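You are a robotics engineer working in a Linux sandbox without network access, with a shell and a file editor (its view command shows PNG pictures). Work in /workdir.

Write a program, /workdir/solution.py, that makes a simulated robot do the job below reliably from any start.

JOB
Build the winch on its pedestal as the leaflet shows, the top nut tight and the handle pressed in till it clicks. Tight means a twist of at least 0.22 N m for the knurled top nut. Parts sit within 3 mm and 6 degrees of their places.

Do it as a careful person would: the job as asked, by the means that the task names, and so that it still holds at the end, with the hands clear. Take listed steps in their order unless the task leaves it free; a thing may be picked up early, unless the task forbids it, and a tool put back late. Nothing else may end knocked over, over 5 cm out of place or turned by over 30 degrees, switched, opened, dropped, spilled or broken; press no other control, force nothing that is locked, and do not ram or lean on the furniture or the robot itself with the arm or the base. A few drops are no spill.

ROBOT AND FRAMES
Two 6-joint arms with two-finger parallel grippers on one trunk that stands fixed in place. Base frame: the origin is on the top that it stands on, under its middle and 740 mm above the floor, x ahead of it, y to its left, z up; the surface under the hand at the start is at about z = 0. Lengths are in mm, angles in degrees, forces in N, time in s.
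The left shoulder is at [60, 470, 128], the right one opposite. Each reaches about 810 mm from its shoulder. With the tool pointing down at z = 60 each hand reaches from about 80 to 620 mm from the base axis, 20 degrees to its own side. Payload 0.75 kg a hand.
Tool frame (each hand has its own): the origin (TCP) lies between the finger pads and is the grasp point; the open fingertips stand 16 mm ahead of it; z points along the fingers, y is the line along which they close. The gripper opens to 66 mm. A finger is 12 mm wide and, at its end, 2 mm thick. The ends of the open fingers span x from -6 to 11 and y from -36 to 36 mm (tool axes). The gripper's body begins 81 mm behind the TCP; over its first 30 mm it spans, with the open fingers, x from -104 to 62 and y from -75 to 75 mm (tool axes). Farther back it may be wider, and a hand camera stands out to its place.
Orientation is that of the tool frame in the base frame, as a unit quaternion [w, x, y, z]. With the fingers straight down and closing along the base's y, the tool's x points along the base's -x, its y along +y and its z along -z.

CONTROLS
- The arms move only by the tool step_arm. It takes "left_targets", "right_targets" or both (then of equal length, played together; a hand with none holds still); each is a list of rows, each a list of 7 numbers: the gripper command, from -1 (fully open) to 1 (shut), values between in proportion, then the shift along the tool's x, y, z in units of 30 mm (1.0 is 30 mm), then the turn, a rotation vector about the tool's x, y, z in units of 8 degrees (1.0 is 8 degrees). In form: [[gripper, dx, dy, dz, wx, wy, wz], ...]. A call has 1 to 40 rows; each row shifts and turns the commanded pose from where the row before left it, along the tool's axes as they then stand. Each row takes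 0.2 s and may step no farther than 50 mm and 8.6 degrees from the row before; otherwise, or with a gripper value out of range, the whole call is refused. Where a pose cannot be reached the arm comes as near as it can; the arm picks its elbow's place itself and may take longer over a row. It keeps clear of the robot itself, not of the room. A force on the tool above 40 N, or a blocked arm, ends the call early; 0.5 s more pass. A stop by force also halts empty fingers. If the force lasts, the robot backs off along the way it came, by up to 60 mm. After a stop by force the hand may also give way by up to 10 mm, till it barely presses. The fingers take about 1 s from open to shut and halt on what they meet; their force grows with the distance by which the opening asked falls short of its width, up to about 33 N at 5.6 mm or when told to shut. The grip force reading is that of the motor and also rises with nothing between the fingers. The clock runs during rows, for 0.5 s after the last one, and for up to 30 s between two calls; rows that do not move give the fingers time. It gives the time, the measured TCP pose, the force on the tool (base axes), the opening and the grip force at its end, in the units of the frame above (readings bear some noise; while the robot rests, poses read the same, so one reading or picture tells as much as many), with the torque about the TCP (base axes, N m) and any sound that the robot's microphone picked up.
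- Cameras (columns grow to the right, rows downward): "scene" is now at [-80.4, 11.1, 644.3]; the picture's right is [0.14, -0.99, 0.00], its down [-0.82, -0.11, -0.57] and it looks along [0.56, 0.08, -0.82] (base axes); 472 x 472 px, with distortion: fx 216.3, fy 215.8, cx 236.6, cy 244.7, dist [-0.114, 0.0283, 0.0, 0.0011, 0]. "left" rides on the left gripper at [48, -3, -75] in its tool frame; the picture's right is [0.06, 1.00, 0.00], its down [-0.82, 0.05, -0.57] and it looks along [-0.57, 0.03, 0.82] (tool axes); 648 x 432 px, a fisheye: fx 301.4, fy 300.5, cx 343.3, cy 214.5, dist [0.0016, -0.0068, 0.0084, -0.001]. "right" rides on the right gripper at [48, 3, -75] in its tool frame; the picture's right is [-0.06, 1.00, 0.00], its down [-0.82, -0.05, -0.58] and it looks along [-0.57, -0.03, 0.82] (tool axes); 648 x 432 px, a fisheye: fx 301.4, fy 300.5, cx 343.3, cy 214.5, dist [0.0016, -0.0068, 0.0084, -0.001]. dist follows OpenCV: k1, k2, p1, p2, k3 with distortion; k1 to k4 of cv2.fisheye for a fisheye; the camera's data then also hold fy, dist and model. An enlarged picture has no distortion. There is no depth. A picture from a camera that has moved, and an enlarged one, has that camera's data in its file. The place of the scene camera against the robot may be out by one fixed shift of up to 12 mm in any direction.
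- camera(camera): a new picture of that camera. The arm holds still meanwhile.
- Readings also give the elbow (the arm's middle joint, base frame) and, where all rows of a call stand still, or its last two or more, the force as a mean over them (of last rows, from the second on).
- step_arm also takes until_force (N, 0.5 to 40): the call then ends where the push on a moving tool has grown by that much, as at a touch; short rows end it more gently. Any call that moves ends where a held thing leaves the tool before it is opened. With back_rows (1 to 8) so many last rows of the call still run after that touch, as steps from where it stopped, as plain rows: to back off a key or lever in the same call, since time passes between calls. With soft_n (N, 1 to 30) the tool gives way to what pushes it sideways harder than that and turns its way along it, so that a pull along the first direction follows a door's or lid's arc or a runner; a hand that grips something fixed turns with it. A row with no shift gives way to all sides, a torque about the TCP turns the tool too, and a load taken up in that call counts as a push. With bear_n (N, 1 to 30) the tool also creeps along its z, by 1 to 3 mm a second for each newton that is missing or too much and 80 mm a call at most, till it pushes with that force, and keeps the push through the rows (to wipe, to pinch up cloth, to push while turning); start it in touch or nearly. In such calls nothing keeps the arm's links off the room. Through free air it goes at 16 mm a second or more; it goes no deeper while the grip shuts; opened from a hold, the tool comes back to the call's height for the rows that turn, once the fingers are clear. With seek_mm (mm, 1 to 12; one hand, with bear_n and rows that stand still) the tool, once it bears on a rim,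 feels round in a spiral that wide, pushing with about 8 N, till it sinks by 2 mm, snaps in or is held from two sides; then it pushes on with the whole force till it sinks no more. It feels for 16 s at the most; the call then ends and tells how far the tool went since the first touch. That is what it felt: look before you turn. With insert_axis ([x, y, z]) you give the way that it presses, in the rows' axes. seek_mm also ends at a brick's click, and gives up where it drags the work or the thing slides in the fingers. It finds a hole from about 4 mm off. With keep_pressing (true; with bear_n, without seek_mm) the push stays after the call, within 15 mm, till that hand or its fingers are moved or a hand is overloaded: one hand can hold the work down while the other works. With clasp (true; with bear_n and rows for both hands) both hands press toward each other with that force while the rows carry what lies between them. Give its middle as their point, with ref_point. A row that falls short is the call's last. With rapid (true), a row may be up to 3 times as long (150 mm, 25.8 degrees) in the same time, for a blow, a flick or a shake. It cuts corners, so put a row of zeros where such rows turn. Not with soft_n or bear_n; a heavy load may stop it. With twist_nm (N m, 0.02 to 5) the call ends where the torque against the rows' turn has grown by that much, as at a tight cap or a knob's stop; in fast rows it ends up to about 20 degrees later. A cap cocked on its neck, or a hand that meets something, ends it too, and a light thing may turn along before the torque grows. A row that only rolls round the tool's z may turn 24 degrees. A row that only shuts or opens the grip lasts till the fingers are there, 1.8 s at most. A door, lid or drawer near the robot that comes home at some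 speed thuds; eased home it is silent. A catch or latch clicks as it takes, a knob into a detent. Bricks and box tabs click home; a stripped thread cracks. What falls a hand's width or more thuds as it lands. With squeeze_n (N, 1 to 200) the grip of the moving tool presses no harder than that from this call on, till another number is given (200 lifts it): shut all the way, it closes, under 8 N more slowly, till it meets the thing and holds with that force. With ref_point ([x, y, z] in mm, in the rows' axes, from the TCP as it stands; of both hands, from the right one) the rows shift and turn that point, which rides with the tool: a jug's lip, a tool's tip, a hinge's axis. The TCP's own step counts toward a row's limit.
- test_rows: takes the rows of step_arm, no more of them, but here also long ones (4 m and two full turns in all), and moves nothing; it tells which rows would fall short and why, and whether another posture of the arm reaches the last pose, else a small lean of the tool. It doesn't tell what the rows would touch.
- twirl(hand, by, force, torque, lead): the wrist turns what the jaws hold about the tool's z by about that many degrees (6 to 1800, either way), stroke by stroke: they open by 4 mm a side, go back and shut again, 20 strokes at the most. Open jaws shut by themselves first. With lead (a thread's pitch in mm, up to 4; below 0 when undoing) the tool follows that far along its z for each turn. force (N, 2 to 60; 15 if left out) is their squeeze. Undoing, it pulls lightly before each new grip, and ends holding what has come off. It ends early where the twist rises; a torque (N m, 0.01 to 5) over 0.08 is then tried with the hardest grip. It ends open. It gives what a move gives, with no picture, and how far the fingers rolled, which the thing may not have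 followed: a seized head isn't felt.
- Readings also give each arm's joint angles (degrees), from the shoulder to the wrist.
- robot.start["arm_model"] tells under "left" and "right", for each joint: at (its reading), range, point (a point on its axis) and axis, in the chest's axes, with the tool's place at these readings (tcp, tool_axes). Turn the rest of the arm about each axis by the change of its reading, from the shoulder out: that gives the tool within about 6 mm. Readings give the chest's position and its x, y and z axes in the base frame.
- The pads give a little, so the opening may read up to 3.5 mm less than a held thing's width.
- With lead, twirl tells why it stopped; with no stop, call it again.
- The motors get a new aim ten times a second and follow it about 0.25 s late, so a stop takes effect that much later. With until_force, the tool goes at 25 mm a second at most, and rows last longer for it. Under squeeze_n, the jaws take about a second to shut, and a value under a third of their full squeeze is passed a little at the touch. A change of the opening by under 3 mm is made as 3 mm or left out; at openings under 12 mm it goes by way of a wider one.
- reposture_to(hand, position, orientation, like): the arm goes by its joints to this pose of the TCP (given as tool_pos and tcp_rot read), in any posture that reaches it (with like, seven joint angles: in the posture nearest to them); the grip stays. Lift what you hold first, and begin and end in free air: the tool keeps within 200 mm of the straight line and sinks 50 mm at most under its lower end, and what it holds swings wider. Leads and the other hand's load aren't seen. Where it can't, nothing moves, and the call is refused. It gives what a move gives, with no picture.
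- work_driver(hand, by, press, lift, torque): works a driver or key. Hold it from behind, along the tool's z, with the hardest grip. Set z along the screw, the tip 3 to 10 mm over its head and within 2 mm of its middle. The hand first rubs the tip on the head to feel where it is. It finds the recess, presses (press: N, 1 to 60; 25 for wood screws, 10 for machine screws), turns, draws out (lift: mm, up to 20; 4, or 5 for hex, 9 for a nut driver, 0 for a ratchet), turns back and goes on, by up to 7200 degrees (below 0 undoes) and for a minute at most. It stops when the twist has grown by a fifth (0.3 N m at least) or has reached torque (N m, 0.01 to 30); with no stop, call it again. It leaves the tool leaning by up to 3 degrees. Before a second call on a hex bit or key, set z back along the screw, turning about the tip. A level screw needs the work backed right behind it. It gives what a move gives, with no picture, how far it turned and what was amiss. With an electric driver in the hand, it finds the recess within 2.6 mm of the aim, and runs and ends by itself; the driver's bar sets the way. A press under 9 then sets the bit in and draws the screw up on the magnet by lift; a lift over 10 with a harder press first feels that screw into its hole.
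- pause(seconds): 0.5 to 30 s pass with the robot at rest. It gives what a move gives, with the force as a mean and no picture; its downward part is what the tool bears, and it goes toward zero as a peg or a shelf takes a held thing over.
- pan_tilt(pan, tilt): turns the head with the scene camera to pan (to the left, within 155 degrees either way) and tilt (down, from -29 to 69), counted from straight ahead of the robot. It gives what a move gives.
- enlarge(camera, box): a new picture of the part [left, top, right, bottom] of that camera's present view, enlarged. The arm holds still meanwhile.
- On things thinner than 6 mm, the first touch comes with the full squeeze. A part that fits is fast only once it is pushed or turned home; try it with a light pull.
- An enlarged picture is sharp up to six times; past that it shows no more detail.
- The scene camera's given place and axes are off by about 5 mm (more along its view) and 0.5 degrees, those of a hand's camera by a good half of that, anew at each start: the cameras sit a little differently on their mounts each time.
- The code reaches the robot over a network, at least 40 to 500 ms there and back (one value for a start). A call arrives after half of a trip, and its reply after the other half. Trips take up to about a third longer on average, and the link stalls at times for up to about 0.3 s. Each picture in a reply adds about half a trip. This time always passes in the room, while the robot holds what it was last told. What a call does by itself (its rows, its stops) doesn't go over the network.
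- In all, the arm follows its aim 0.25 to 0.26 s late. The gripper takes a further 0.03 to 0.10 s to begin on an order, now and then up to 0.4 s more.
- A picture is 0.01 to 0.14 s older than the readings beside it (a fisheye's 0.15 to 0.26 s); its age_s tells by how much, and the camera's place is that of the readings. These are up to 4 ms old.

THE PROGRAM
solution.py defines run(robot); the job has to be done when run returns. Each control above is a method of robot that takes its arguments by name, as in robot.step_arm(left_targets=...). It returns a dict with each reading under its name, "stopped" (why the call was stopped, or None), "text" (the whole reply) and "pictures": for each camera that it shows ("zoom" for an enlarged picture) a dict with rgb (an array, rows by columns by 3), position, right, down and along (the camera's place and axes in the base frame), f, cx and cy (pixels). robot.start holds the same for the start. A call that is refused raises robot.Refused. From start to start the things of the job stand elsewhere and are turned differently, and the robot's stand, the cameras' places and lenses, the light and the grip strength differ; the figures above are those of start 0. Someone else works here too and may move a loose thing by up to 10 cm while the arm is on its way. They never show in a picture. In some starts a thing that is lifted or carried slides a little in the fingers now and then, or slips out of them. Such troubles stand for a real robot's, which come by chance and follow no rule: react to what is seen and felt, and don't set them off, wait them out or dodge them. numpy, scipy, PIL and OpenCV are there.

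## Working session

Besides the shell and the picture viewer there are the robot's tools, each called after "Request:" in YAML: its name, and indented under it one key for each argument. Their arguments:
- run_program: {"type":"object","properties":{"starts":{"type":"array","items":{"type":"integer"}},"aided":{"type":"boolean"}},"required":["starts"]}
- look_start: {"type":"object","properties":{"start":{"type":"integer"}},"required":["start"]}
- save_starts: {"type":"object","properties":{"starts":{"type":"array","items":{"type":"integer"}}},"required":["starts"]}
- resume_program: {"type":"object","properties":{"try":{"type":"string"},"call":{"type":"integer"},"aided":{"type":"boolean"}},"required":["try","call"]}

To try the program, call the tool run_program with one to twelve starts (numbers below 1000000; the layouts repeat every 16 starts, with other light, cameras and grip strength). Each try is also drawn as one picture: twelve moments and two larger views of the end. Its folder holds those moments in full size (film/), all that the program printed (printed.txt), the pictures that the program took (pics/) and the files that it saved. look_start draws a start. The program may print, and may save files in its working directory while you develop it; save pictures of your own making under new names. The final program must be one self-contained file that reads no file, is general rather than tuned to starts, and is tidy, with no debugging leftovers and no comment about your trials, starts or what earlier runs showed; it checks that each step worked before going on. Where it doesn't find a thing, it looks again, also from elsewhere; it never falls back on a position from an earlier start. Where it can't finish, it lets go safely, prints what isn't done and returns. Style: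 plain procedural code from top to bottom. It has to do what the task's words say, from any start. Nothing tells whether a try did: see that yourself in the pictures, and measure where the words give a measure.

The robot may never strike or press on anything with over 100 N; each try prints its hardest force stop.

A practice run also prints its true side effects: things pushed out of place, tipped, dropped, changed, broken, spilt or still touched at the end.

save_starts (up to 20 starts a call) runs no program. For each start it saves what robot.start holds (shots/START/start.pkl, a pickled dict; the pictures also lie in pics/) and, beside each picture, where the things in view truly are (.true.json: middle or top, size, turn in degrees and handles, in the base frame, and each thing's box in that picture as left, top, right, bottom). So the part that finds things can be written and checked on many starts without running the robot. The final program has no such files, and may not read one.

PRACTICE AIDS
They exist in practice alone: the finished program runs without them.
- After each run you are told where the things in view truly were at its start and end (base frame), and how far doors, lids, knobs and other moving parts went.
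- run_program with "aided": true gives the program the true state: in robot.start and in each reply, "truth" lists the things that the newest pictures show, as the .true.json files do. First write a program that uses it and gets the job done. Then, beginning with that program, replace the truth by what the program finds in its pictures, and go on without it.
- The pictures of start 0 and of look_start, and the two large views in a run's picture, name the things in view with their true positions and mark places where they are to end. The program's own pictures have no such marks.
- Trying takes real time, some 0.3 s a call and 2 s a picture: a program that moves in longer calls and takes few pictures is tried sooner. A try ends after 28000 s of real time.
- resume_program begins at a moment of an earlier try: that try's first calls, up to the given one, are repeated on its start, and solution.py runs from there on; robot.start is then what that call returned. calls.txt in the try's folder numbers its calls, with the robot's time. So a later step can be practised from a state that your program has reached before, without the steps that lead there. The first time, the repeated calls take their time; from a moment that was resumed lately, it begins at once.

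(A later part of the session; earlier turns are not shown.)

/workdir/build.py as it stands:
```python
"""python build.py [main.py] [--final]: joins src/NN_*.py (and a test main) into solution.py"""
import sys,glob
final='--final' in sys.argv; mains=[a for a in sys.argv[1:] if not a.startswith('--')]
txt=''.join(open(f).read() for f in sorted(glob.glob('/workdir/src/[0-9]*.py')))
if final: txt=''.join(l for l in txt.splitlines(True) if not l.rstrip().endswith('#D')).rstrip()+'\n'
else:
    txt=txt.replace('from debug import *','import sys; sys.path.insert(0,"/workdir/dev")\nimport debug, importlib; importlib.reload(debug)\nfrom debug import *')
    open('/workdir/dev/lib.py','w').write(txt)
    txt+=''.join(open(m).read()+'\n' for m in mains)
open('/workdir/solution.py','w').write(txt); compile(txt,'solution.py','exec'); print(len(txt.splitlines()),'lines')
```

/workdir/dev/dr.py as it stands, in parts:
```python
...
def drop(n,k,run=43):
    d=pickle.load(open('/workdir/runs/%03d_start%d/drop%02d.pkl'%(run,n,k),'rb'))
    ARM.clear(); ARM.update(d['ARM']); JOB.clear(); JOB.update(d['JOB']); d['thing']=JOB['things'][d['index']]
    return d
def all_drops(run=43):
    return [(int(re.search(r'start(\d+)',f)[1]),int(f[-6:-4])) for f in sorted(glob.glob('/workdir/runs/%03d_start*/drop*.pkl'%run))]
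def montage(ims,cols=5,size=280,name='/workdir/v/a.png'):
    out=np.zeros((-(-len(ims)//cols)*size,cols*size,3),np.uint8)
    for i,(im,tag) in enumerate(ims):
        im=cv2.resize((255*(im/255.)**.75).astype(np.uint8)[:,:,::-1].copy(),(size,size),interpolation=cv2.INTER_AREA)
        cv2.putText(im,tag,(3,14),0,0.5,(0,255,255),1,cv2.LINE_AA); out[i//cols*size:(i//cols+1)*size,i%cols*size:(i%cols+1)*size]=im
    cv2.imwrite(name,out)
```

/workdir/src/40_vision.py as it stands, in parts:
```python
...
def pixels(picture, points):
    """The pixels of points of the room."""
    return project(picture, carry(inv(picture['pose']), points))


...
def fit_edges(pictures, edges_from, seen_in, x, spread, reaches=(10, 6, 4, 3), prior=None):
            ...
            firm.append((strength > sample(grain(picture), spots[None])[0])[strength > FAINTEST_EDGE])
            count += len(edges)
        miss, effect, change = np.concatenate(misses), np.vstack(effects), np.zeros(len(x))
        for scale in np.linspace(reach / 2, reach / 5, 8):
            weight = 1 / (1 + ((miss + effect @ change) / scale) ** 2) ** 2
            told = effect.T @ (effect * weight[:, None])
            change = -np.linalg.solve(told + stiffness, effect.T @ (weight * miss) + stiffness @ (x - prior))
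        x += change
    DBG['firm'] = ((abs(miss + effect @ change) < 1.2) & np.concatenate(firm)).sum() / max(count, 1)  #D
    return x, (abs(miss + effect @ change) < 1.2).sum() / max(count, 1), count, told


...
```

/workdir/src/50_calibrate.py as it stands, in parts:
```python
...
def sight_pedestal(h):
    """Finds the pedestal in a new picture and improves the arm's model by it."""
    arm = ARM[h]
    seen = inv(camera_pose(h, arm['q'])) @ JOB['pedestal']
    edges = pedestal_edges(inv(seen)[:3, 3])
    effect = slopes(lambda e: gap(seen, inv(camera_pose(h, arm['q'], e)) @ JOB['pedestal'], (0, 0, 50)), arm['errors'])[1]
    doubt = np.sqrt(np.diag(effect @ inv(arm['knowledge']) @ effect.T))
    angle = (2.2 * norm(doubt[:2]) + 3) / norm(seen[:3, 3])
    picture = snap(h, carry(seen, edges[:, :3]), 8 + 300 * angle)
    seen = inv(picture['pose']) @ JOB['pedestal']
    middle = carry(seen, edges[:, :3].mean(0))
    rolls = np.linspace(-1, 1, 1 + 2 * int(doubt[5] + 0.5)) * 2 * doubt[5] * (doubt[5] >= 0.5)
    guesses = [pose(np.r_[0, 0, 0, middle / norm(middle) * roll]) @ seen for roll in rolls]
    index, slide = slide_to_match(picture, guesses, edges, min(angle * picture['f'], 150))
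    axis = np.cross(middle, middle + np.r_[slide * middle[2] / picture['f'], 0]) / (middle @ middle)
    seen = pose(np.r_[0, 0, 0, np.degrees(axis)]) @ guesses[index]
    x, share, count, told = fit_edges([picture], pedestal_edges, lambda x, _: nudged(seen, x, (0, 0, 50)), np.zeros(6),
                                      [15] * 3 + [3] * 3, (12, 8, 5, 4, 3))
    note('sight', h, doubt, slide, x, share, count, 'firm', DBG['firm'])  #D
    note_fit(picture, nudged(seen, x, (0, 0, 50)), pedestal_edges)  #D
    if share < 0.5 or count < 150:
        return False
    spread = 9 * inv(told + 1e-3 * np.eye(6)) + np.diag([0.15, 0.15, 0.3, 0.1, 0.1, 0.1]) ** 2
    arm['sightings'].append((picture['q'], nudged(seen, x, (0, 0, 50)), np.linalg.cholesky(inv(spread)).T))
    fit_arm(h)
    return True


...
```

```bash
cd /workdir && cat src/80_handle.py src/90_run.py
```

```text
# ---------------------------------------------------------------- taking and putting

def face(h, point, distances=(150, 190), elevations=(85, 70, 55), near=None, unlike=()):
    """Takes a hand to where its camera looks at a point, in a posture near the one given and from none of some
    places, and opens it there."""
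    options = viewing_poses(h, point, 66, distances, elevations)
    for eye in unlike:
        options = options[norm(camera_pose(h, options)[:, :3, 3] - eye, axis=1) > 0.5 * distances[0]]
    if not len(options):
        raise Trouble('the %s camera cannot get a look' % h)
    eyes = camera_pose(h, options)[:, :3, 3] - point
    steep = eyes[:, 2] / norm(eyes, axis=1)
    near = ARM[h]['q'] if near is None else near
    travel(h, options[(abs(options - near).max(1) / 100 - 3 * steep + norm(eyes, axis=1) / 200).argmin()])
    set_fingers(h, 66)


def examine(h, thing, search):
    """Measures a resting part from where the hand is. Tells whether it is there."""
    found, share = refined([picture_of(h, thing, search + 4)], thing, search)
    if share > 0.4:
        thing['pose'] = found
    return share > 0.4


def hold(h, thing, holds):
    """Notes what a hand holds, and its pose in the hand's frame."""
    balls = part_balls(thing['kind'])
    ARM[h].update(thing=thing, holds=holds, load=np.c_[carry(holds, balls[:, :3]), balls[:, 3]],
                  weight=KINDS[thing['kind']].get('weight', 0.05))
    thing.update(state='held', hand=h)


def part_with(h, at, state):
    """Notes that a hand no longer holds its part, and where that is."""
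    ARM[h]['thing'].update(pose=at, state=state)
    ARM[h].update(thing=None, load=None, weight=0, bias=np.zeros(6))


def open_up(h, plan):
    """Lets go and draws the hand back."""
    set_fingers(h, min(ARM[h]['width'] + plan['give'], 66))
    withdraw(h, backed_off(plan, hand_pose(h), 30))


def look_closely(h, thing, near=None):
    """Measures a loose part from close by, in a posture near the one given; the long handle from two places.
    Returns how far it had been misjudged."""
    kind, before, pictures = thing['kind'], thing['pose'], []
    long = kind == 'handle'
    park(OTHER[h])
    for attempt in range(2 + long):
        face(h, carry(before, grip_point(kind)), (260, 320) if long else (150, 190), near=near,
             unlike=[picture['pose'][:3, 3] for picture in pictures])
        pictures.append(picture_of(h, thing, 14 + 10 * long))
        note_keep(pictures[-1], long)  #D
        found, share = refined(pictures[-1 - long:], thing, 10) if attempt >= long else (before, 0)
        note('closely', kind, share, gap(before, found, grip_point(kind)))  #D
        if share > 0.4:
            thing['pose'] = found
            return gap(before, found, grip_point(kind))
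    thing['state'] = 'lost'
    JOB['not there'].append((kind, before))
    raise Trouble('the %s is not where it was' % kind)


def grasp(h, thing, plan):
    """Shuts a hand on a resting part."""
    kind = thing['kind']

    def goal(back=0):
        return backed_off(plan, gripping(thing, thing['pose'] @ plan['spin'], plan), back)
    set_fingers(h, plan['opening'])
    travel(h, joints_for(h, goal(30)))
    if not examine(h, thing, 4) and thing['state'] == 'loose':
        raise Trouble('the %s is not under the hand' % kind)
    glide(h, goal(KINDS[kind]['bite'] + 5))
    settle(h, goal(KINDS[kind]['bite'] + 4), (3, 0, 14), 1.5, 2, tries=3)
    glide(h, goal(1.5))
    settle(h, goal(), (3, 0, 14), 0.7, 0.7, 1.0)
    note('at grip', *DBG['settle'])  #D
    if norm(gap(goal(), hand_pose(h), (3, 0, 14))[:3]) > 3.5:
        withdraw(h, goal(30))
        raise Trouble('the fingers do not get round the %s' % kind)
    set_fingers(h, 0)
    note('gripped', kind, ARM[h]['width'], ARM[h]['reply'][h + '_finger_force'], gap(goal(), hand_pose(h)))  #D
    if not -4.5 < ARM[h]['width'] - plan['width'] < 3.5:
        open_up(h, plan)
        raise Trouble('the fingers did not shut well on the %s' % kind)


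def take(h, thing, plan):
    kind = thing['kind']
    grasp(h, thing, plan)
    thing['pose'] = thing['pose'] @ plan['spin']
    holds = inv(hand_pose(h)) @ thing['pose']
    hold(h, thing, shift(0, -carry(holds @ plan['grip'], (3, 0, 10))[1], 0) @ holds)
    ARM[h]['plan'] = plan
    withdraw(h, shift(0, 0, lift_for(kind)) @ hand_pose(h))


def check_hold(h, thing):
    """Measures where a part sits in the fingers now."""
    alike = KINDS[thing['kind']].get('alike', 0)
    pads = inv(ARM[h]['holds']) @ shift(3, 0, 10)
    variants = pads @ about(1, np.arange(-12, 13, 2)) @ inv(pads) if thing['kind'] == 'handle' else about(2, [0])
    found, share = measure([picture_of(h, thing, 6)], thing, [3, 3, 3, 3, 3, 3 if alike else 0.01], 3,
                           about(2, np.arange(-10, 12, 2.5)) if thing['kind'] == 'gear' else variants)
    if share > 0.4:
        hold(h, thing, inv(hand_pose(h)) @ found)
    return share


def sight_seat(h, step, seat):
    """A seat as this arm sees it from here, measured by the edges round about it."""
    carrier = built(step['on'])
    point = carry(seat, (0, 0, min(step['clear'], POST_TOP - seat[2, 3])))
    around = np.vstack([circle(30, z, point[:2], 12)[:, :3] for z in (point[2] + 5, point[2] - 15)])
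    picture = snap(h, carry(inv(camera_pose(h, ARM[h]['q'])), around), 0)
    found, share = measure([picture], carrier, [4, 4, 3, 0.5, 0.5, 0.5 if carrier is JOB['base'] else 4], 4,
                           pivot=carry(inv(carrier['pose']), point))
    if share < 0.35:
        return seat
    moved = found @ inv(carrier['pose'])
    return shift(*carry(moved, point) - point) @ seat @ about(2, heading(moved[:, 0]))


def spot(h, thing):
    """The other hand's camera looks from two sides at how a held part stands to the one that it goes over."""
    g, kind = OTHER[h], thing['kind']
    below = built(KINDS[kind]['over'])
    mouth = carry(below['pose'], grip_point(below['kind']))
    top = carry(pose_of(thing), (0, 0, height_of(kind)))[2]
    around = np.vstack([circle(radius_of(kind) + 26, z, mouth[:2], 12)[:, :3] for z in (mouth[2] - 25, top + 6)])
    set_fingers(g, 66)
    options = viewing_poses(g, around.mean(0), 66, np.array((150, 220)) + (top - mouth[2]) / 2, (8, 18, 28, 38), 12)
    rays = camera_pose(g, options)[:, :3, 3] - mouth
    holder = arm_balls(h, ARM[h]['q'][None], ARM[h]['width'])[0]
    cost = np.array([100.0 * ((cdist(mouth + np.outer(np.linspace(0.2, 1, 17), ray), holder[:, :3]) - holder[:, 3]).min() < 25)
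                     for ray in rays]) + norm(rays, axis=1) / 100 + rays[:, 2] / 100
    across = abs(np.sin(np.radians(heading(rays)[:, None] - heading(rays))))
    far = abs(options[:, None] - options).max(2) + abs(options - ARM[g]['q']).max(1)[:, None]
    pictures = []
    for k in np.unravel_index((cost[:, None] + cost + far / 100 - 8 * across).argmin(), across.shape) if len(rays) else ():
        travel(g, options[k])
        picture = snap(g, carry(inv(camera_pose(g, ARM[g]['q'])), around), 0)
        found, share = measure([picture], below, [4, 4, 4, 0.01, 0.01, 0.01], 5)
        if share > 0.4:
            picture['pose'] = below['pose'] @ inv(found) @ picture['pose']
            pictures.append(picture)
    if pictures:
        found, share = measure(pictures, thing, [4, 4, 4, 2, 3, 2 if 'alike' in KINDS[kind] else 0.01], 8,
                               within=radius_of(kind) + 1)
        if share > 0.3:
            hold(h, thing, inv(hand_pose(h)) @ found)


def press_handle(h, thing, seat):
    """The other hand presses on the head of the held handle, harder and harder. Tells whether it clicked."""
    g = OTHER[h]
    arm, tip = ARM[g], (3, 0, 16)
    score, goal = press_option(g, thing, seat, ARM[h]['q'])
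    if score < -60:
        raise Trouble('no room to press the handle')
    set_fingers(g, 0)
    travel(g, joints_for(g, shift(0, 0, 30) @ goal))
    glide(g, shift(0, 0, 19) @ goal)
    settle(g, shift(0, 0, 18) @ goal, tip, 1, 2, 2, 5)
    hover, rest, JOB['clicked'] = arm['aim'], arm['force'][2], False
    for depth in range(4, 110, 4):
        stopped = play(g, [solve_chain(g, shift(0, 0, -depth) @ chain(g, hover)[2])] * 2)
        note('  push', depth, gap(goal, hand_pose(g), tip)[:3], arm['force'], ARM[h]['force'], gap(seat, pose_of(thing))[:3])  #D
        on_rim = gap(goal, hand_pose(g), tip)[2] > 7
        if stopped or JOB['clicked'] or arm['force'][2] - rest > (20 if on_rim else 42):
            break
    play(g, spaced(g, [arm['aim'], hover], 0.3) + [hover] * 2)
    withdraw(g, shift(0, 0, 45) @ goal)
    return JOB['clicked']


def press_down(h, goal, point, tries=4):
    """Lowers the hand toward a pose, pushing no more than lightly. Returns how far short it stays."""
    arm = ARM[h]
    free = arm['bias']
    rate = slopes(lambda q: carry(hand_pose(h, q), point), arm['q'])[1]
    for attempt in range(tries):
        short = gap(goal, hand_pose(h), point)[2]
        if short < 0.8:
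            break
        creep(h, shift(0, 0, max(short - 3, 0)) @ goal, point, np.array([0.5, 0.5, 0.7, 0.8, 0.8, 0.8]))
        wound = rate @ (arm['bias'] - free)
        arm['bias'] = free + (arm['bias'] - free) * min(1, 2.5 / (norm(wound) + 1e-9))
        note('  press', gap(goal, hand_pose(h), point), wound, ARM[h]['force'])  #D
    short = gap(goal, hand_pose(h), point)[2]
    if short > 1.5:
        arm['bias'] = free
    return short


def slide_down(h, goal, point):
    """Lowers the hand to a pose in stages, easing it on where it sticks. Returns how far short it stays."""
    short = gap(goal, hand_pose(h), point)[2]
    while short > 5:
        stage = shift(0, 0, max(short - 15, 2)) @ goal
        glide(h, stage, 0.15)
        note('  slide', gap(stage, hand_pose(h), point), ARM[h]['reply'][h + '_force'])  #D
        if gap(stage, hand_pose(h), point)[2] > 4 and press_down(h, stage, point) > 4:
            return gap(goal, hand_pose(h), point)[2]
        short = gap(goal, hand_pose(h), point)[2]
    return press_down(h, goal, point)


def put_in(h, thing, step, plan):
    """Brings a held part over its seat, looks, and lowers it; where it does not enter, it tries round about."""
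    arm, kind = ARM[h], thing['kind']
    seat = nominal = seat_of(step) @ about(2, plan['seat_spin'])
    entry, mouth = step['entry'], (0, 0, step['clear'] - step['entry'] if kind != 'ring' else 0)

    def hand_at(height, aside=(0, 0)):
        return shift(*aside, height) @ seat @ inv(arm['holds'])
    travel(h, joints_for(h, hand_at(step['clear'] + 14)))
    depth = max(entry - 5, plan['release']) if kind != 'handle' else 0
    for attempt, aside in enumerate(SEARCH_PATTERN if kind != 'handle' else SEARCH_PATTERN[:1] * 4):
        if attempt in (0, 1, 2, 8) or kind == 'handle':
            if attempt:
                glide(h, hand_at(step['clear'] + 12), 0.3)
            check_hold(h, thing)
            if 'over' in KINDS[kind]:
                settle(h, hand_at(step['clear'] + 9), arm['holds'][:3, 3], 2, 3, 1, 4)
                spot(h, thing)
            else:
                seat = sight_seat(h, step, nominal)
            if step['clear'] > entry:
                settle(h, hand_at(step['clear'] + 10), arm['holds'][:3, 3], 1.5, 3, 1, 4)
                slide_down(h, hand_at(entry + 6), arm['holds'][:3, 3])
        glide(h, hand_at(entry + 4, aside), 0.3)
        point = carry(arm['holds'], mouth)
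        settle(h, hand_at(entry + 2.5, aside), point, 0.4, 1.2, 0.7)
        note('over', *DBG['settle'])  #D
        if press_down(h, hand_at(depth, aside), point, 6 + 4 * (kind == 'handle')) < 1.5 or kind == 'handle':
            if kind != 'handle' or press_handle(h, thing, seat):
                break
    else:
        withdraw(h, hand_at(step['clear'] + 14))
        raise Trouble('the %s does not go in' % kind)
    note('in at attempt', attempt)  #D
    if depth > plan['release'] + 1:
        slide_down(h, hand_at(plan['release'], aside), point)
    part_with(h, nominal, 'built')
    thing['step'] = step
    open_up(h, plan)


def set_down(h, at):
    """Sets what a hand holds down at a resting pose."""
    arm, thing = ARM[h], ARM[h]['thing']
    travel(h, joints_for(h, shift(0, 0, lift_for(thing['kind'])) @ at @ inv(arm['holds'])))
    check_hold(h, thing)
    goal, foot = at @ inv(arm['holds']), arm['holds'][:3, 3]
    glide(h, shift(0, 0, 7 + 2 * at[2, 3]) @ goal, 0.3)
    settle(h, shift(0, 0, 5 + 2 * at[2, 3]) @ goal, foot, 1.5, 1.5, 1, 5)
    slide_down(h, shift(0, 0, -1) @ goal, foot)
    part_with(h, shift(*(pose_of(thing) - at)[:2, 3], 0) @ at, 'loose')
    open_up(h, arm['plan'])


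# ---------------------------------------------------------------- checking and turning built parts

def turn_in_thought(thing, angle):
    """Notes that a built part, with what it carries, has turned about its axis."""
    change = thing['pose'] @ about(2, angle) @ inv(thing['pose'])
    for other in JOB['things']:
        if other is thing or other['state'] == 'built' and other['step']['on'] == thing['kind']:
            other['pose'] = change @ other['pose']


def inspect(h, thing):
    """Tells whether a built part is on its seat, and notes how it is turned there."""
    kind, seat = thing['kind'], thing['pose']
    point, eyes = carry(seat, grip_point(kind)), []
    for attempt in range(4):
        if attempt or kind in ('drum', 'handle'):
            face(h, point, (260, 320) if kind == 'handle' else (170, 220), (75, 60, 45), unlike=eyes)
        eyes.append(camera_pose(h, ARM[h]['q'])[:3, 3])
        seen = examine(h, thing, 6 if kind == 'drum' else 4)
        off, thing['pose'] = gap(seat, thing['pose']), seat
        note('inspect', kind, seen, off)  #D
        if seen and norm(off[:3]) < 5:
            turn_in_thought(thing, off[5] * (kind in ('drum', 'feeder', 'handle')))
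            return True
    return False


def stroke(thing, angle, lead=0, **options):
    """Grips a built part and turns it toward an angle, following a thread's lead. Returns the hand, how far it
    turned, and whether it was stopped."""
    plan = stroke_plan(thing, angle)
    note_plan(thing, plan)  #D
    h, seat = plan['hand'], thing['pose']
    park(OTHER[h])
    try:
        grasp(h, thing, plan)
    except Trouble:
        JOB['tried'].append(plan)
        raise
    finally:
        axis, thing['pose'] = thing['pose'], seat
    start, angles = hand_pose(h), np.linspace(0, plan['angle'], 2 + int(abs(plan['angle']) / 5))[1:]
    way = shift(0, 0, lead * angles / 360) @ axis @ about(2, angles) @ inv(axis) @ start
    stopped = follow(h, joints_for(h, way), 0.5, 2, **options)
    turned = gap(start, hand_pose(h))[5]
    note('stroke', thing['kind'], plan['angle'], turned, stopped, ARM[h]['force'], ARM[h]['reply'][h + '_moment'])  #D
    turn_in_thought(thing, turned)
    open_up(h, plan)
    return h, turned, bool(stopped)


def turn_to(thing, wanted):
    """Turns a built part till its pictures show that it heads this way on the pedestal."""
    share = KINDS[thing['kind']]['alike'] / 360
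    for attempt in range(8):
        angle = wrap((wanted - heading((inv(JOB['pedestal']) @ thing['pose'])[:, 0])) / share) * share
        if abs(angle) < 1.5 + 0.3 * attempt:
            return
        if not inspect(stroke(thing, angle)[0], thing):
            raise Trouble('the %s is not seen on its seat' % thing['kind'])
    raise Trouble('the %s does not turn to its place' % thing['kind'])


def tighten(nut):
    """Screws the nut down, stroke by stroke, till the twist stops the hand and stops it again at once."""
    stops = 0
    for attempt in range(40):
        h, turned, stopped = stroke(nut, -40 if stops else -130, THREAD_LEAD, twist_nm=NUT_TWIST)
        height = max(nut['pose'][2, 3] + THREAD_LEAD * turned / 360, NUT_TIGHT)
        nut['pose'] = shift(0, 0, height - nut['pose'][2, 3]) @ nut['pose']
        stops = stops + 1 if stopped else 0
        if stops > 1 and abs(turned) < 20:
            nut['pose'] = shift(0, 0, NUT_TIGHT - height) @ nut['pose']
            if inspect(h, nut):
                return
    raise Trouble('the nut does not get tight')


# ---------------------------------------------------------------- the steps

def ways_in(thing, step):
    """The ways in which a hand can put a part in. The drum is turned if its pocket is out of reach."""
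    places, carrier = place_options(thing, step), built(step['on'])
    for angle in [sign * size for size in range(20, 180, 15) for sign in (1, -1)] * (not places and step['on'] == 'drum'):
        turn_in_thought(carrier, angle)
        best = max([place['score'] for place in place_options(thing, step)], default=0)
        turn_in_thought(carrier, -angle)
        if best > 6:
            turn_to(carrier, heading((inv(JOB['pedestal']) @ carrier['pose'])[:, 0]) + angle)
            return place_options(thing, step)
    return places


def choose(step):
    """A loose part of the step's kind and the best plan for it: straight to its seat, or else to a better place."""
    loose = [thing for thing in JOB['things'] if thing['kind'] == step['kind'] and thing['state'] == 'loose']
    if not loose:
        raise Trouble('no %s is to be seen' % step['kind'])
    places = ways_in(loose[0], step)
    if not places:
        raise Trouble('no hand can reach the seat of the %s' % step['kind'])
    plan = best_of(direct_plan(thing, thing['pose'], places) for thing in loose)
    if plan and plan['ease'] < 12:
        return relay_plan(plan['thing'], places, plan['ease'] + 3) or plan
    plan = plan or best_of(relay_plan(thing, places, 0) for thing in loose)
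    if not plan:
        raise Trouble('no hand can take the %s' % step['kind'])
    return plan


def fetch(plan):
    """Has a close look at a part, takes it, and sets it down again if the plan is to. Tells whether it is in the hand."""
    h, thing = plan['hand'], plan['thing']
    note_plan(thing, plan)  #D
    misjudged = look_closely(h, thing, joints_for(h, thing['pose'] @ plan['spin'] @ plan['grip']))
    if norm(misjudged[3:]) > 4 or norm(misjudged[:3]) > 4:
        score, plan['spin'] = pick_option(h, thing, thing['pose'], plan)
        if score < 0:
            return False
    JOB['tried'].append(plan)
    take(h, thing, plan)
    if 'relay' in plan:
        set_down(h, plan['relay'])
        JOB['tried'].pop()
    return thing['state'] == 'held'


def make_way():
    """Moves the parts that the growing winch would shut in out into the open while they can still be taken."""
    centre = JOB['pedestal'][:2, 3]
    for thing in JOB['things']:
        if thing['state'] == 'loose' and thing['kind'] != 'drum' and norm(thing['pose'][:2, 3] - centre) < 200:
            JOB['fixtures'] = pedestal_blocks() + [block(*centre, radius, top) for radius, top in WINCH]
            best = max([taking['ease'] for taking in takings_of(thing)], default=0)
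            JOB['fixtures'] = pedestal_blocks()
            plan = best < 8 and relay_plan(thing, None, best)
            if plan:
                fetch(plan)


def fit_part(step):
    """Takes a part of the step's kind, by way of a better place if need be, and puts it on its seat."""
    for attempt in range(8):
        plan = choose(step)
        if fetch(plan):
            put_in(plan['hand'], plan['thing'], step, plan)
            if inspect(plan['hand'], plan['thing']):
                return
            plan['thing']['state'] = 'lost'
            raise Trouble('the %s is not on its seat' % step['kind'])
    raise Trouble('the %s cannot be brought in' % step['kind'])
def clear_hands():
    """Sets what a hand still holds back down, and draws both arms back."""
    for h in HANDS:
        if ARM[h]['thing']:
            park(OTHER[h])
            set_down(h, ARM[h]['thing']['pose'])
    for h in sorted(HANDS, key=lambda h: -hand_pose(h)[2, 3]):
        park(h)


def persist(action, *arguments):
    """Does a step. After a mishap it clears the hands, looks for what is lost and tries again in another way."""
    JOB['tried'] = []
    for attempt in range(8):
        try:
            if attempt:
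                clear_hands()
                lost = [thing['pose'][:2, 3] for thing in JOB['things'] if thing['state'] == 'lost']
                survey([lost[0] + aside for aside in ((0, 0), (70, 70), (-70, -70))] if lost else ())
            return action(*arguments)
        except (Trouble, JOB['robot'].Refused) as trouble:
            reason = str(trouble)
            note('TROUBLE', reason)  #D
            note_state('trouble')  #D
    raise Trouble(reason)


def size_up(handle):
    """The handle lies in the way till the last step, so its pose has to be known well from the first."""
    if handle['state'] == 'lost':
        raise Trouble('no handle is to be seen')
    look_closely('left' if carry(handle['pose'], grip_point('handle'))[1] > 0 else 'right', handle)


def get_ready():
    """Finds the pedestal, learns where the hands truly are, and finds the parts."""
    JOB['unknown'] = unsurveyed(190, 500)
    clear_hands()
    find_pedestal()
    JOB['unknown'] = unsurveyed(140, JOB['pedestal'][0, 3] + 190)
    for h in HANDS:
        find_fingers(h)
        calibrate(h)
        park(h)
    views = survey()
    JOB['unknown'] = strange_blocks(views) + JOB['unknown'][1:] * missing('leaflet')
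    note('strange', len(JOB['unknown']), list(JOB['furniture']))  #D
    persist(size_up, JOB['things'][-1])


def build(first=0):
    for number, step in enumerate(STEPS[first:], first):
        kind, JOB['done'] = step['kind'], number
        note_state('step%02d' % number)  #D
        if kind == 'drum':
            persist(make_way)
        if kind == 'deep jaw':
            persist(turn_to, built('drum'), 90)
        persist(fit_part, step)
        if kind in ('feeder', 'handle'):
            persist(turn_to, built(kind), step['seat'][3])
        if kind == 'nut':
            persist(tighten, built(kind))
    JOB['done'] = len(STEPS)


def run(robot):
    wake_up(robot)
    JOB['done'] = 0
    try:
        get_ready()
        build()
    except (Trouble, robot.Refused) as trouble:
        print('Not done: %s. Still to fit: %s.' % (trouble, ', '.join(step['kind'] for step in STEPS[JOB['done']:])))
    try:
        clear_hands()
    except (Trouble, robot.Refused) as trouble:
        print('The hands could not be cleared: %s.' % trouble)
    note_end()  #D
```

```bash
cd /workdir; cat dev/dr.py; cat dev/st.py; cat t/drop.py t/m_drop.py; cat dev/debug.py; nproc; free -g
```

```text
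exec(open('/workdir/dev/st.py').read())
def drop(n,k,run=43):
    d=pickle.load(open('/workdir/runs/%03d_start%d/drop%02d.pkl'%(run,n,k),'rb'))
    ARM.clear(); ARM.update(d['ARM']); JOB.clear(); JOB.update(d['JOB']); d['thing']=JOB['things'][d['index']]
    return d
def all_drops(run=43):
    return [(int(re.search(r'start(\d+)',f)[1]),int(f[-6:-4])) for f in sorted(glob.glob('/workdir/runs/%03d_start*/drop*.pkl'%run))]
def montage(ims,cols=5,size=280,name='/workdir/v/a.png'):
    out=np.zeros((-(-len(ims)//cols)*size,cols*size,3),np.uint8)
    for i,(im,tag) in enumerate(ims):
        im=cv2.resize((255*(im/255.)**.75).astype(np.uint8)[:,:,::-1].copy(),(size,size),interpolation=cv2.INTER_AREA)
        cv2.putText(im,tag,(3,14),0,0.5,(0,255,255),1,cv2.LINE_AA); out[i//cols*size:(i//cols+1)*size,i%cols*size:(i%cols+1)*size]=im
    cv2.imwrite(name,out)
"""exec this, then load(run,start,name): offline planning state"""
import sys,os,glob,pickle; sys.path.insert(0,'/workdir/dev')
os.makedirs('/tmp/off',exist_ok=True); os.chdir('/tmp/off')
import lib; from lib import *
def load(run,start,name):
    A,J,t=pickle.load(open('/workdir/runs/%03d_start%s/%s.pkl'%(run,start,name),'rb'))
    ARM.clear(); ARM.update(A); JOB.clear(); JOB.update(J); return t
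def things(kind): return [t for t in JOB['things'] if t['kind']==kind]
def plan_picture(extra=(),name='/workdir/v/a.png',s=1.2):
    im=np.full((int(900*s),int(1300*s),3),255,np.uint8)
    P=lambda p:np.c_[(700-p[:,1])*s,(800-p[:,0])*s].astype(np.int32)
    for b in sorted(list(all_obstacles())+list(extra),key=lambda b:b[6]):
        x,y,turn,l,w,r,top=b
        rim=circle(max(r,.1),0,count=24)[:,:3]; rim+=np.sign(rim)*(l,w,0)
        c=int(max(0,230-top*1.1)); q=P(carry(shift(x,y,0)@about(2,turn),rim))
        cv2.fillConvexPoly(im,q,(c,c,255) if any(b is u for u in JOB['unknown']) else (c,c,c)); cv2.polylines(im,[q],True,(0,0,0))
    for t in JOB['things']:
        if t['state']=='loose': cv2.putText(im,t['kind'],tuple(map(int,P(t['pose'][None,:3,3])[0]+(8,-8))),0,0.5,(200,0,0),1,cv2.LINE_AA)
    cv2.imwrite(name,im)
RUNOF={0:40,1:39,2:38,3:38,4:40,5:39,6:40,7:40,8:40,9:40,10:40,11:40,12:41,13:41,14:41,15:41}
def at_step(n,k,keep=None):
    """layout n as it would be before step k; keep: index among things of the part that is to remain loose"""
    load(RUNOF[n],n,'step00'); JOB['tried']=[]; JOB.setdefault('not there',[])
    for h in HANDS: ARM[h].update(q=PARK_POSTURE.copy(),aim=PARK_POSTURE.copy(),width=66)
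    for s in STEPS[:k]:
        t=[t for i,t in enumerate(JOB['things']) if t['kind']==s['kind'] and t['state']=='loose' and i!=keep][0]
        t.update(pose=seat_of(s)@shift(0,0,-6*(s['kind']=='nut')),state='built',step=s)
def views_of(run,n,name='views'):
    V,T=pickle.load(open('/workdir/runs/%03d_start%d/%s.pkl'%(run,n,name),'rb')); return V
NAMES={'gear pin':'pin','drum washer':'washer','roller cage':'cage','stripper ring':'ring','feeder arm':'feeder','knurled top nut':'nut','lock-in handle':'handle'}
def let_fall(h,thing,goal,rng,early=0.3):
    """practice only: the fingers open somewhere on the way"""
    arm=ARM[h]
    if rng.random()<early:
        way=list(line(h,hand_pose(h),shift(0,0,6)@hand_pose(h))); k=0; aims=[arm['aim']]*2
    else:
        way=route(h,goal,all_obstacles()); aims=spaced(h,[arm['aim']]+[q+droop(h,q)[0] for q in way],0.7)
        aims=aims+aims[-1:]*3; k=int(rng.integers(1,len(aims)-1))
        while k>36: play(h,aims[:20]); aims=aims[20:]; k-=20
    part=[arm['aim']]+aims[:k+2]; tools=chain(h,part)[2]
    steps=[six_of(inv(a)@b)/[30,30,30,8,8,8] for a,b in zip(tools,tools[1:])]
    grip=float(np.clip(1-(arm['width']+7)/33,-1,1))
    reply=JOB['robot'].step_arm(**{h+'_targets':[[1.0 if i<k else grip]+s.tolist() for i,s in enumerate(steps)]})
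    arm['aim'],arm['grip']=part[-1],grip; take_readings(reply); note_call(h,reply)
    if reply['stopped']: arm['aim'],arm['adrift']=arm['q']+droop(h,arm['q'])[0],True
    at=pose_of(thing); note('DROPPED',thing['kind'],at[:3,3]-JOB['pedestal'][:3,3],k)
    part_with(h,at,'lost'); return at
def slim(p): return {k:v for k,v in p.items() if k in('rgb','fingers','camera','pose','f','cx','cy','fy','q','width','dist','model','n')}
def run(robot):
    global note_picture
    wake_up(robot); JOB['done']=0
    seed=int(abs(sum(robot.start['left_tool_pos']))*10); rng=np.random.default_rng(seed)
    off=None; seen=[]; old=note_picture
    def note_picture(p,reply):
        old(p,reply); seen.extend(reply.get('truth') or [])
    get_ready()
    w=[t for t in robot.start['truth'] if t['name']=='drum washer']
    K=11 if seed%2 else 0
    try:
        for number,step in enumerate(STEPS[:K]):
            if step['kind']=='drum': persist(make_way)
            persist(fit_part,step)
    except Trouble as e:
        K=number
    order=list(range(K,20)); order.sort(key=lambda i:STEPS[i]['kind']=='drum')
    done=0
    for number in order:
        step=STEPS[number]; kind=step['kind']; JOB['tried']=[]
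        try:
            loose=[t for t in JOB['things'] if t['kind']==kind and t['state']=='loose']
            if step['on']=='drum' and K<11: step=STEPS[4]
            places=place_options(loose[0],step) if loose else []
            plan=best_of(direct_plan(t,t['pose'],places) for t in loose)
            if not plan: plan=best_of(k for t in loose for k in takings_of(t)[:1])
            if not plan: continue
            h,thing=plan['hand'],plan['thing']
            if not fetch(plan): continue
            goal=joints_for(h,shift(0,0,step['clear']+14)@seat_of(step)@about(2,plan.get('seat_spin',0))@inv(ARM[h]['holds']))
            if 'seat_spin' not in plan or joint_room(goal)<0: goal=joints_for(h,shift(0,0,120)@hand_pose(h))
            if joint_room(goal)<0: goal=ARM[h]['q']
            at=let_fall(h,thing,goal,rng,0.15)
            clear_hands(); seen.clear()
            views=tour([at[:2,3]+a for a in ((0,0),(70,70),(-70,-70))])
            def mine():
                others=[carry(t['pose'],(0,0,height_of(kind)/2)) for t in JOB['things'] if t['kind']==kind and t is not thing]
                c=[t for t in seen if NAMES.get(t['name'],t['name'])==kind]
                c=[t for t in c if all(norm((np.array(t['centre'])-o)[:2])>21 for o in others)]
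                return c[-1] if c else None
            if not mine(): views+=tour(LOOKOUTS)
            T=mine(); close=[]
            if T:
                c=np.array(T['centre'],float); g='left' if c[1]>0 else 'right'; long=kind=='handle'
                try:
                    for k in range(3):
                        park(OTHER[g]); face(g,c,(260,320) if long else (150,190),unlike=[p['pose'][:3,3] for p in close])
                        r=(130 if long else max(radius_of(kind),height_of(kind)/2)+30)
                        close.append(snap(g,carry(inv(camera_pose(g,ARM[g]['q'])),np.vstack([circle(r,z,c[:2],12)[:,:3] for z in (c[2]-15,c[2]+15)])),0))
                except Trouble as e: note('no look',str(e))
                T=mine()
            note('FELL',kind,T and (np.array(T['centre'])-JOB['pedestal'][:3,3],T['tilt'],T['yaw'],T['foot_top_z']))
            pickle.dump(dict(ARM={h:dict(a,reply=None) for h,a in ARM.items()},JOB={k:v for k,v in JOB.items() if k!='robot'},index=[t is thing for t in JOB['things']].index(True),
                             truth=T,views=[slim(v) for v in views],close=[slim(p) for p in close],step=number),open('drop%02d.pkl'%number,'wb'))
            thing['state']='gone'; done+=1
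            if T:
                thing['pose']=shift(*T['centre'][:2],0)
                r=110 if kind=='handle' else max(radius_of(kind),height_of(kind)/2)+5+20*(kind=='feeder')
                if T['foot_top_z'][1]<100 or kind in('handle','drum'): JOB['fixtures'].append(block(*T['centre'][:2],r,T['foot_top_z'][1]+3))
        except (Trouble,robot.Refused) as e:
            note('TROUBLE',str(e))
            try: clear_hands()
            except Trouble: break
            for t in JOB['things']:
                if t['state']=='lost': t['state']='gone'
    print('K',K,'drops',done)
import numpy as np, pickle, time, os, sys, cv2
np.set_printoptions(precision=2,suppress=True,linewidth=220)
DBG={'pics':[],'log':None,'t':0,'n':0,'truth':None,'calls':0,'keep':False,'fits':0}
def _sol():
    f=sys._getframe(2)
    return f.f_globals
def note(*a):
    if a[0]=='TROUBLE': DBG.setdefault('troubles',[]).append('%d %s'%(DBG['t'],a[1][:50]))
    if DBG['log'] is None: DBG['log']=open('log.txt','a'); DBG['t0']=time.time()
    print('[%4d %4.0f p%d]'%(DBG['t'],time.time()-DBG['t0'],DBG['n']),*[np.round(x,2) if isinstance(x,(float,np.floating)) else x for x in a],file=DBG['log'],flush=True)
def note_call(h,reply):
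    DBG['t']=reply['time_s']; DBG['calls']+=1
    if reply['stopped']: note('STOPPED',h,reply['stopped'])
    for l in reply['text'].split('\n'):
        if l and not l.startswith(('time_s','left_','right_','chest ','head pan','left joints allow','right joints allow','stops so far','stopped in')): note('TEXT',l[:400])
def note_settle(h,k,miss):
    DBG['settle']=(k,miss)
    if DBG.get('verbose'): note('  settle',k,miss)
def note_picture(p,reply):
    p['n']=DBG['n']; DBG['n']+=1
    if reply.get('truth'): DBG['truth']=reply['truth']; p['truth']=reply['truth']
    os.makedirs('fit',exist_ok=True); cv2.imwrite('fit/%03d_raw.jpg'%p['n'],p['rgb'][:,:,::-1],[cv2.IMWRITE_JPEG_QUALITY,92])
    if DBG['keep']:
        os.makedirs('pk',exist_ok=True); pickle.dump(p,open('pk/%03d.pkl'%p['n'],'wb'))
def note_fit(p,seen,edges_from,tag=''):
    g=sys._getframe(1).f_globals
    if not DBG.get('draw',True) or 'n' not in p: return
    E=edges_from(np.linalg.inv(seen)[:3,3],p); u=g['project'](p,g['carry'](seen,E[:,:3])); ok=g['uncovered'](p,u)
    im=p.setdefault('drawn',(255*(p['rgb']/255.)**.7).astype(np.uint8)[:,:,::-1].copy())
    for x,k in zip(u,ok):
        if np.abs(x).max()<5000: cv2.circle(im,(int(x[0]*16),int(x[1]*16)),14,(255,0,255) if k else (0,0,255),-1,cv2.LINE_AA,4)
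    if 'n' not in p: return
    cv2.putText(im,'%d %s'%(p['n'],tag),(3,16),0,0.6,(0,255,255),1,cv2.LINE_AA)
    os.makedirs('fit',exist_ok=True); cv2.imwrite('fit/%03d.jpg'%p['n'],im,[cv2.IMWRITE_JPEG_QUALITY,90])
def note_plan(thing,plan):
    g=plan['grip']; lean=np.degrees(np.arctan2(g[2,0],-g[2,2]))
    note('PLAN',thing['kind'],thing['pose'][:3,3],plan['hand'],'lean %.0f score %.1f'%(lean,plan['score']),{k:float(v) for k,v in plan.items() if k in('angle','seat_spin','release')},plan['relay'][:2,3] if 'relay' in plan else '')
def note_creep(h,change,moved,bias):
    if DBG.get('verbose'): note('    creep',change,moved,bias)
def note_views(views):
    pickle.dump(([{k:(x.round().astype(np.uint8) if k=='rgb' else x) for k,x in v.items() if k in('rgb','fingers','camera','pose','f','cx','cy')} for v in views],sys._getframe(1).f_globals['JOB']['robot'].start.get('truth')),open('views.pkl' if not os.path.exists('step00.pkl') else 'views_%d.pkl'%DBG['t'],'wb'))
def note_state(name):
    g=sys._getframe(1).f_globals
    if name=='trouble': name+='%d'%DBG['t']
    note('STATE',name,'t=%.2f'%DBG['t'])
    pickle.dump(({h:dict(a,reply=None) for h,a in g['ARM'].items()},{k:v for k,v in g['JOB'].items() if k not in('robot','hook')},DBG['t']),open(name+'.pkl','wb'))
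def note_end():
    note_state_g=sys._getframe(1).f_globals; J=note_state_g['JOB']
    note('END',J['done']); print('done',J['done'],'real %.0f s'%(time.time()-DBG['t0']),'troubles',DBG.get('troubles',[]))

def note_keep(p,yes):
    if yes: os.makedirs('pk',exist_ok=True); pickle.dump({k:v for k,v in p.items() if k!='drawn'},open('pk/%03d.pkl'%p['n'],'wb'))
2
               total        used        free      shared  buff/cache   available
Mem:               3           0           2           0           0           3
Swap:              0           0           0
```

```bash
cd /workdir && cp -r src /tmp/src_ctx11_a && python - <<'E'
import sys; sys.path.insert(0,'dev'); from ed import *
sub('src/40_vision.py',"""    DBG['firm'] = ((abs(miss + effect @ change) < 1.2) & np.concatenate(firm)).sum() / max(count, 1)  #D
    return x, (abs(miss + effect @ change) < 1.2).sum() / max(count, 1), count, told
""","""    met = (abs(miss + effect @ change) < 1.2) & np.concatenate(firm)
    return x, met.sum() / max(count, 1), count, told
""")
import re,glob
for f in glob.glob('src/*.py'):
    s=open(f).read(); t=s.replace(", 'firm', DBG['firm']","")
    if t!=s: open(f,'w').write(t)
E
python build.py && cat > /tmp/a.py <<'E'
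exec(open('/workdir/dev/dr.py').read())
ims=[]
for n,k in all_drops():
    d=drop(n,k); T=d['truth']
    if d['thing']['kind']=='pawl' and T and d['close']:
        p=d['close'][0]; h,w=p['rgb'].shape[:2]; c=pixels(p,np.array(T['centre'],float)).astype(int); r=110
        c=np.clip(c,r,[w-r,h-r])
        ims.append((p['rgb'][c[1]-r:c[1]+r,c[0]-r:c[0]+r],'%d/%d t%d z%d-%d'%(n,k,T['tilt'],*T['foot_top_z'])))
print(len(ims),p['rgb'].shape,p['f']); montage(ims,7,200)
E
python /tmp/a.py
```

```text
2245 lines
26 (648, 648, 3) 1460.6
```

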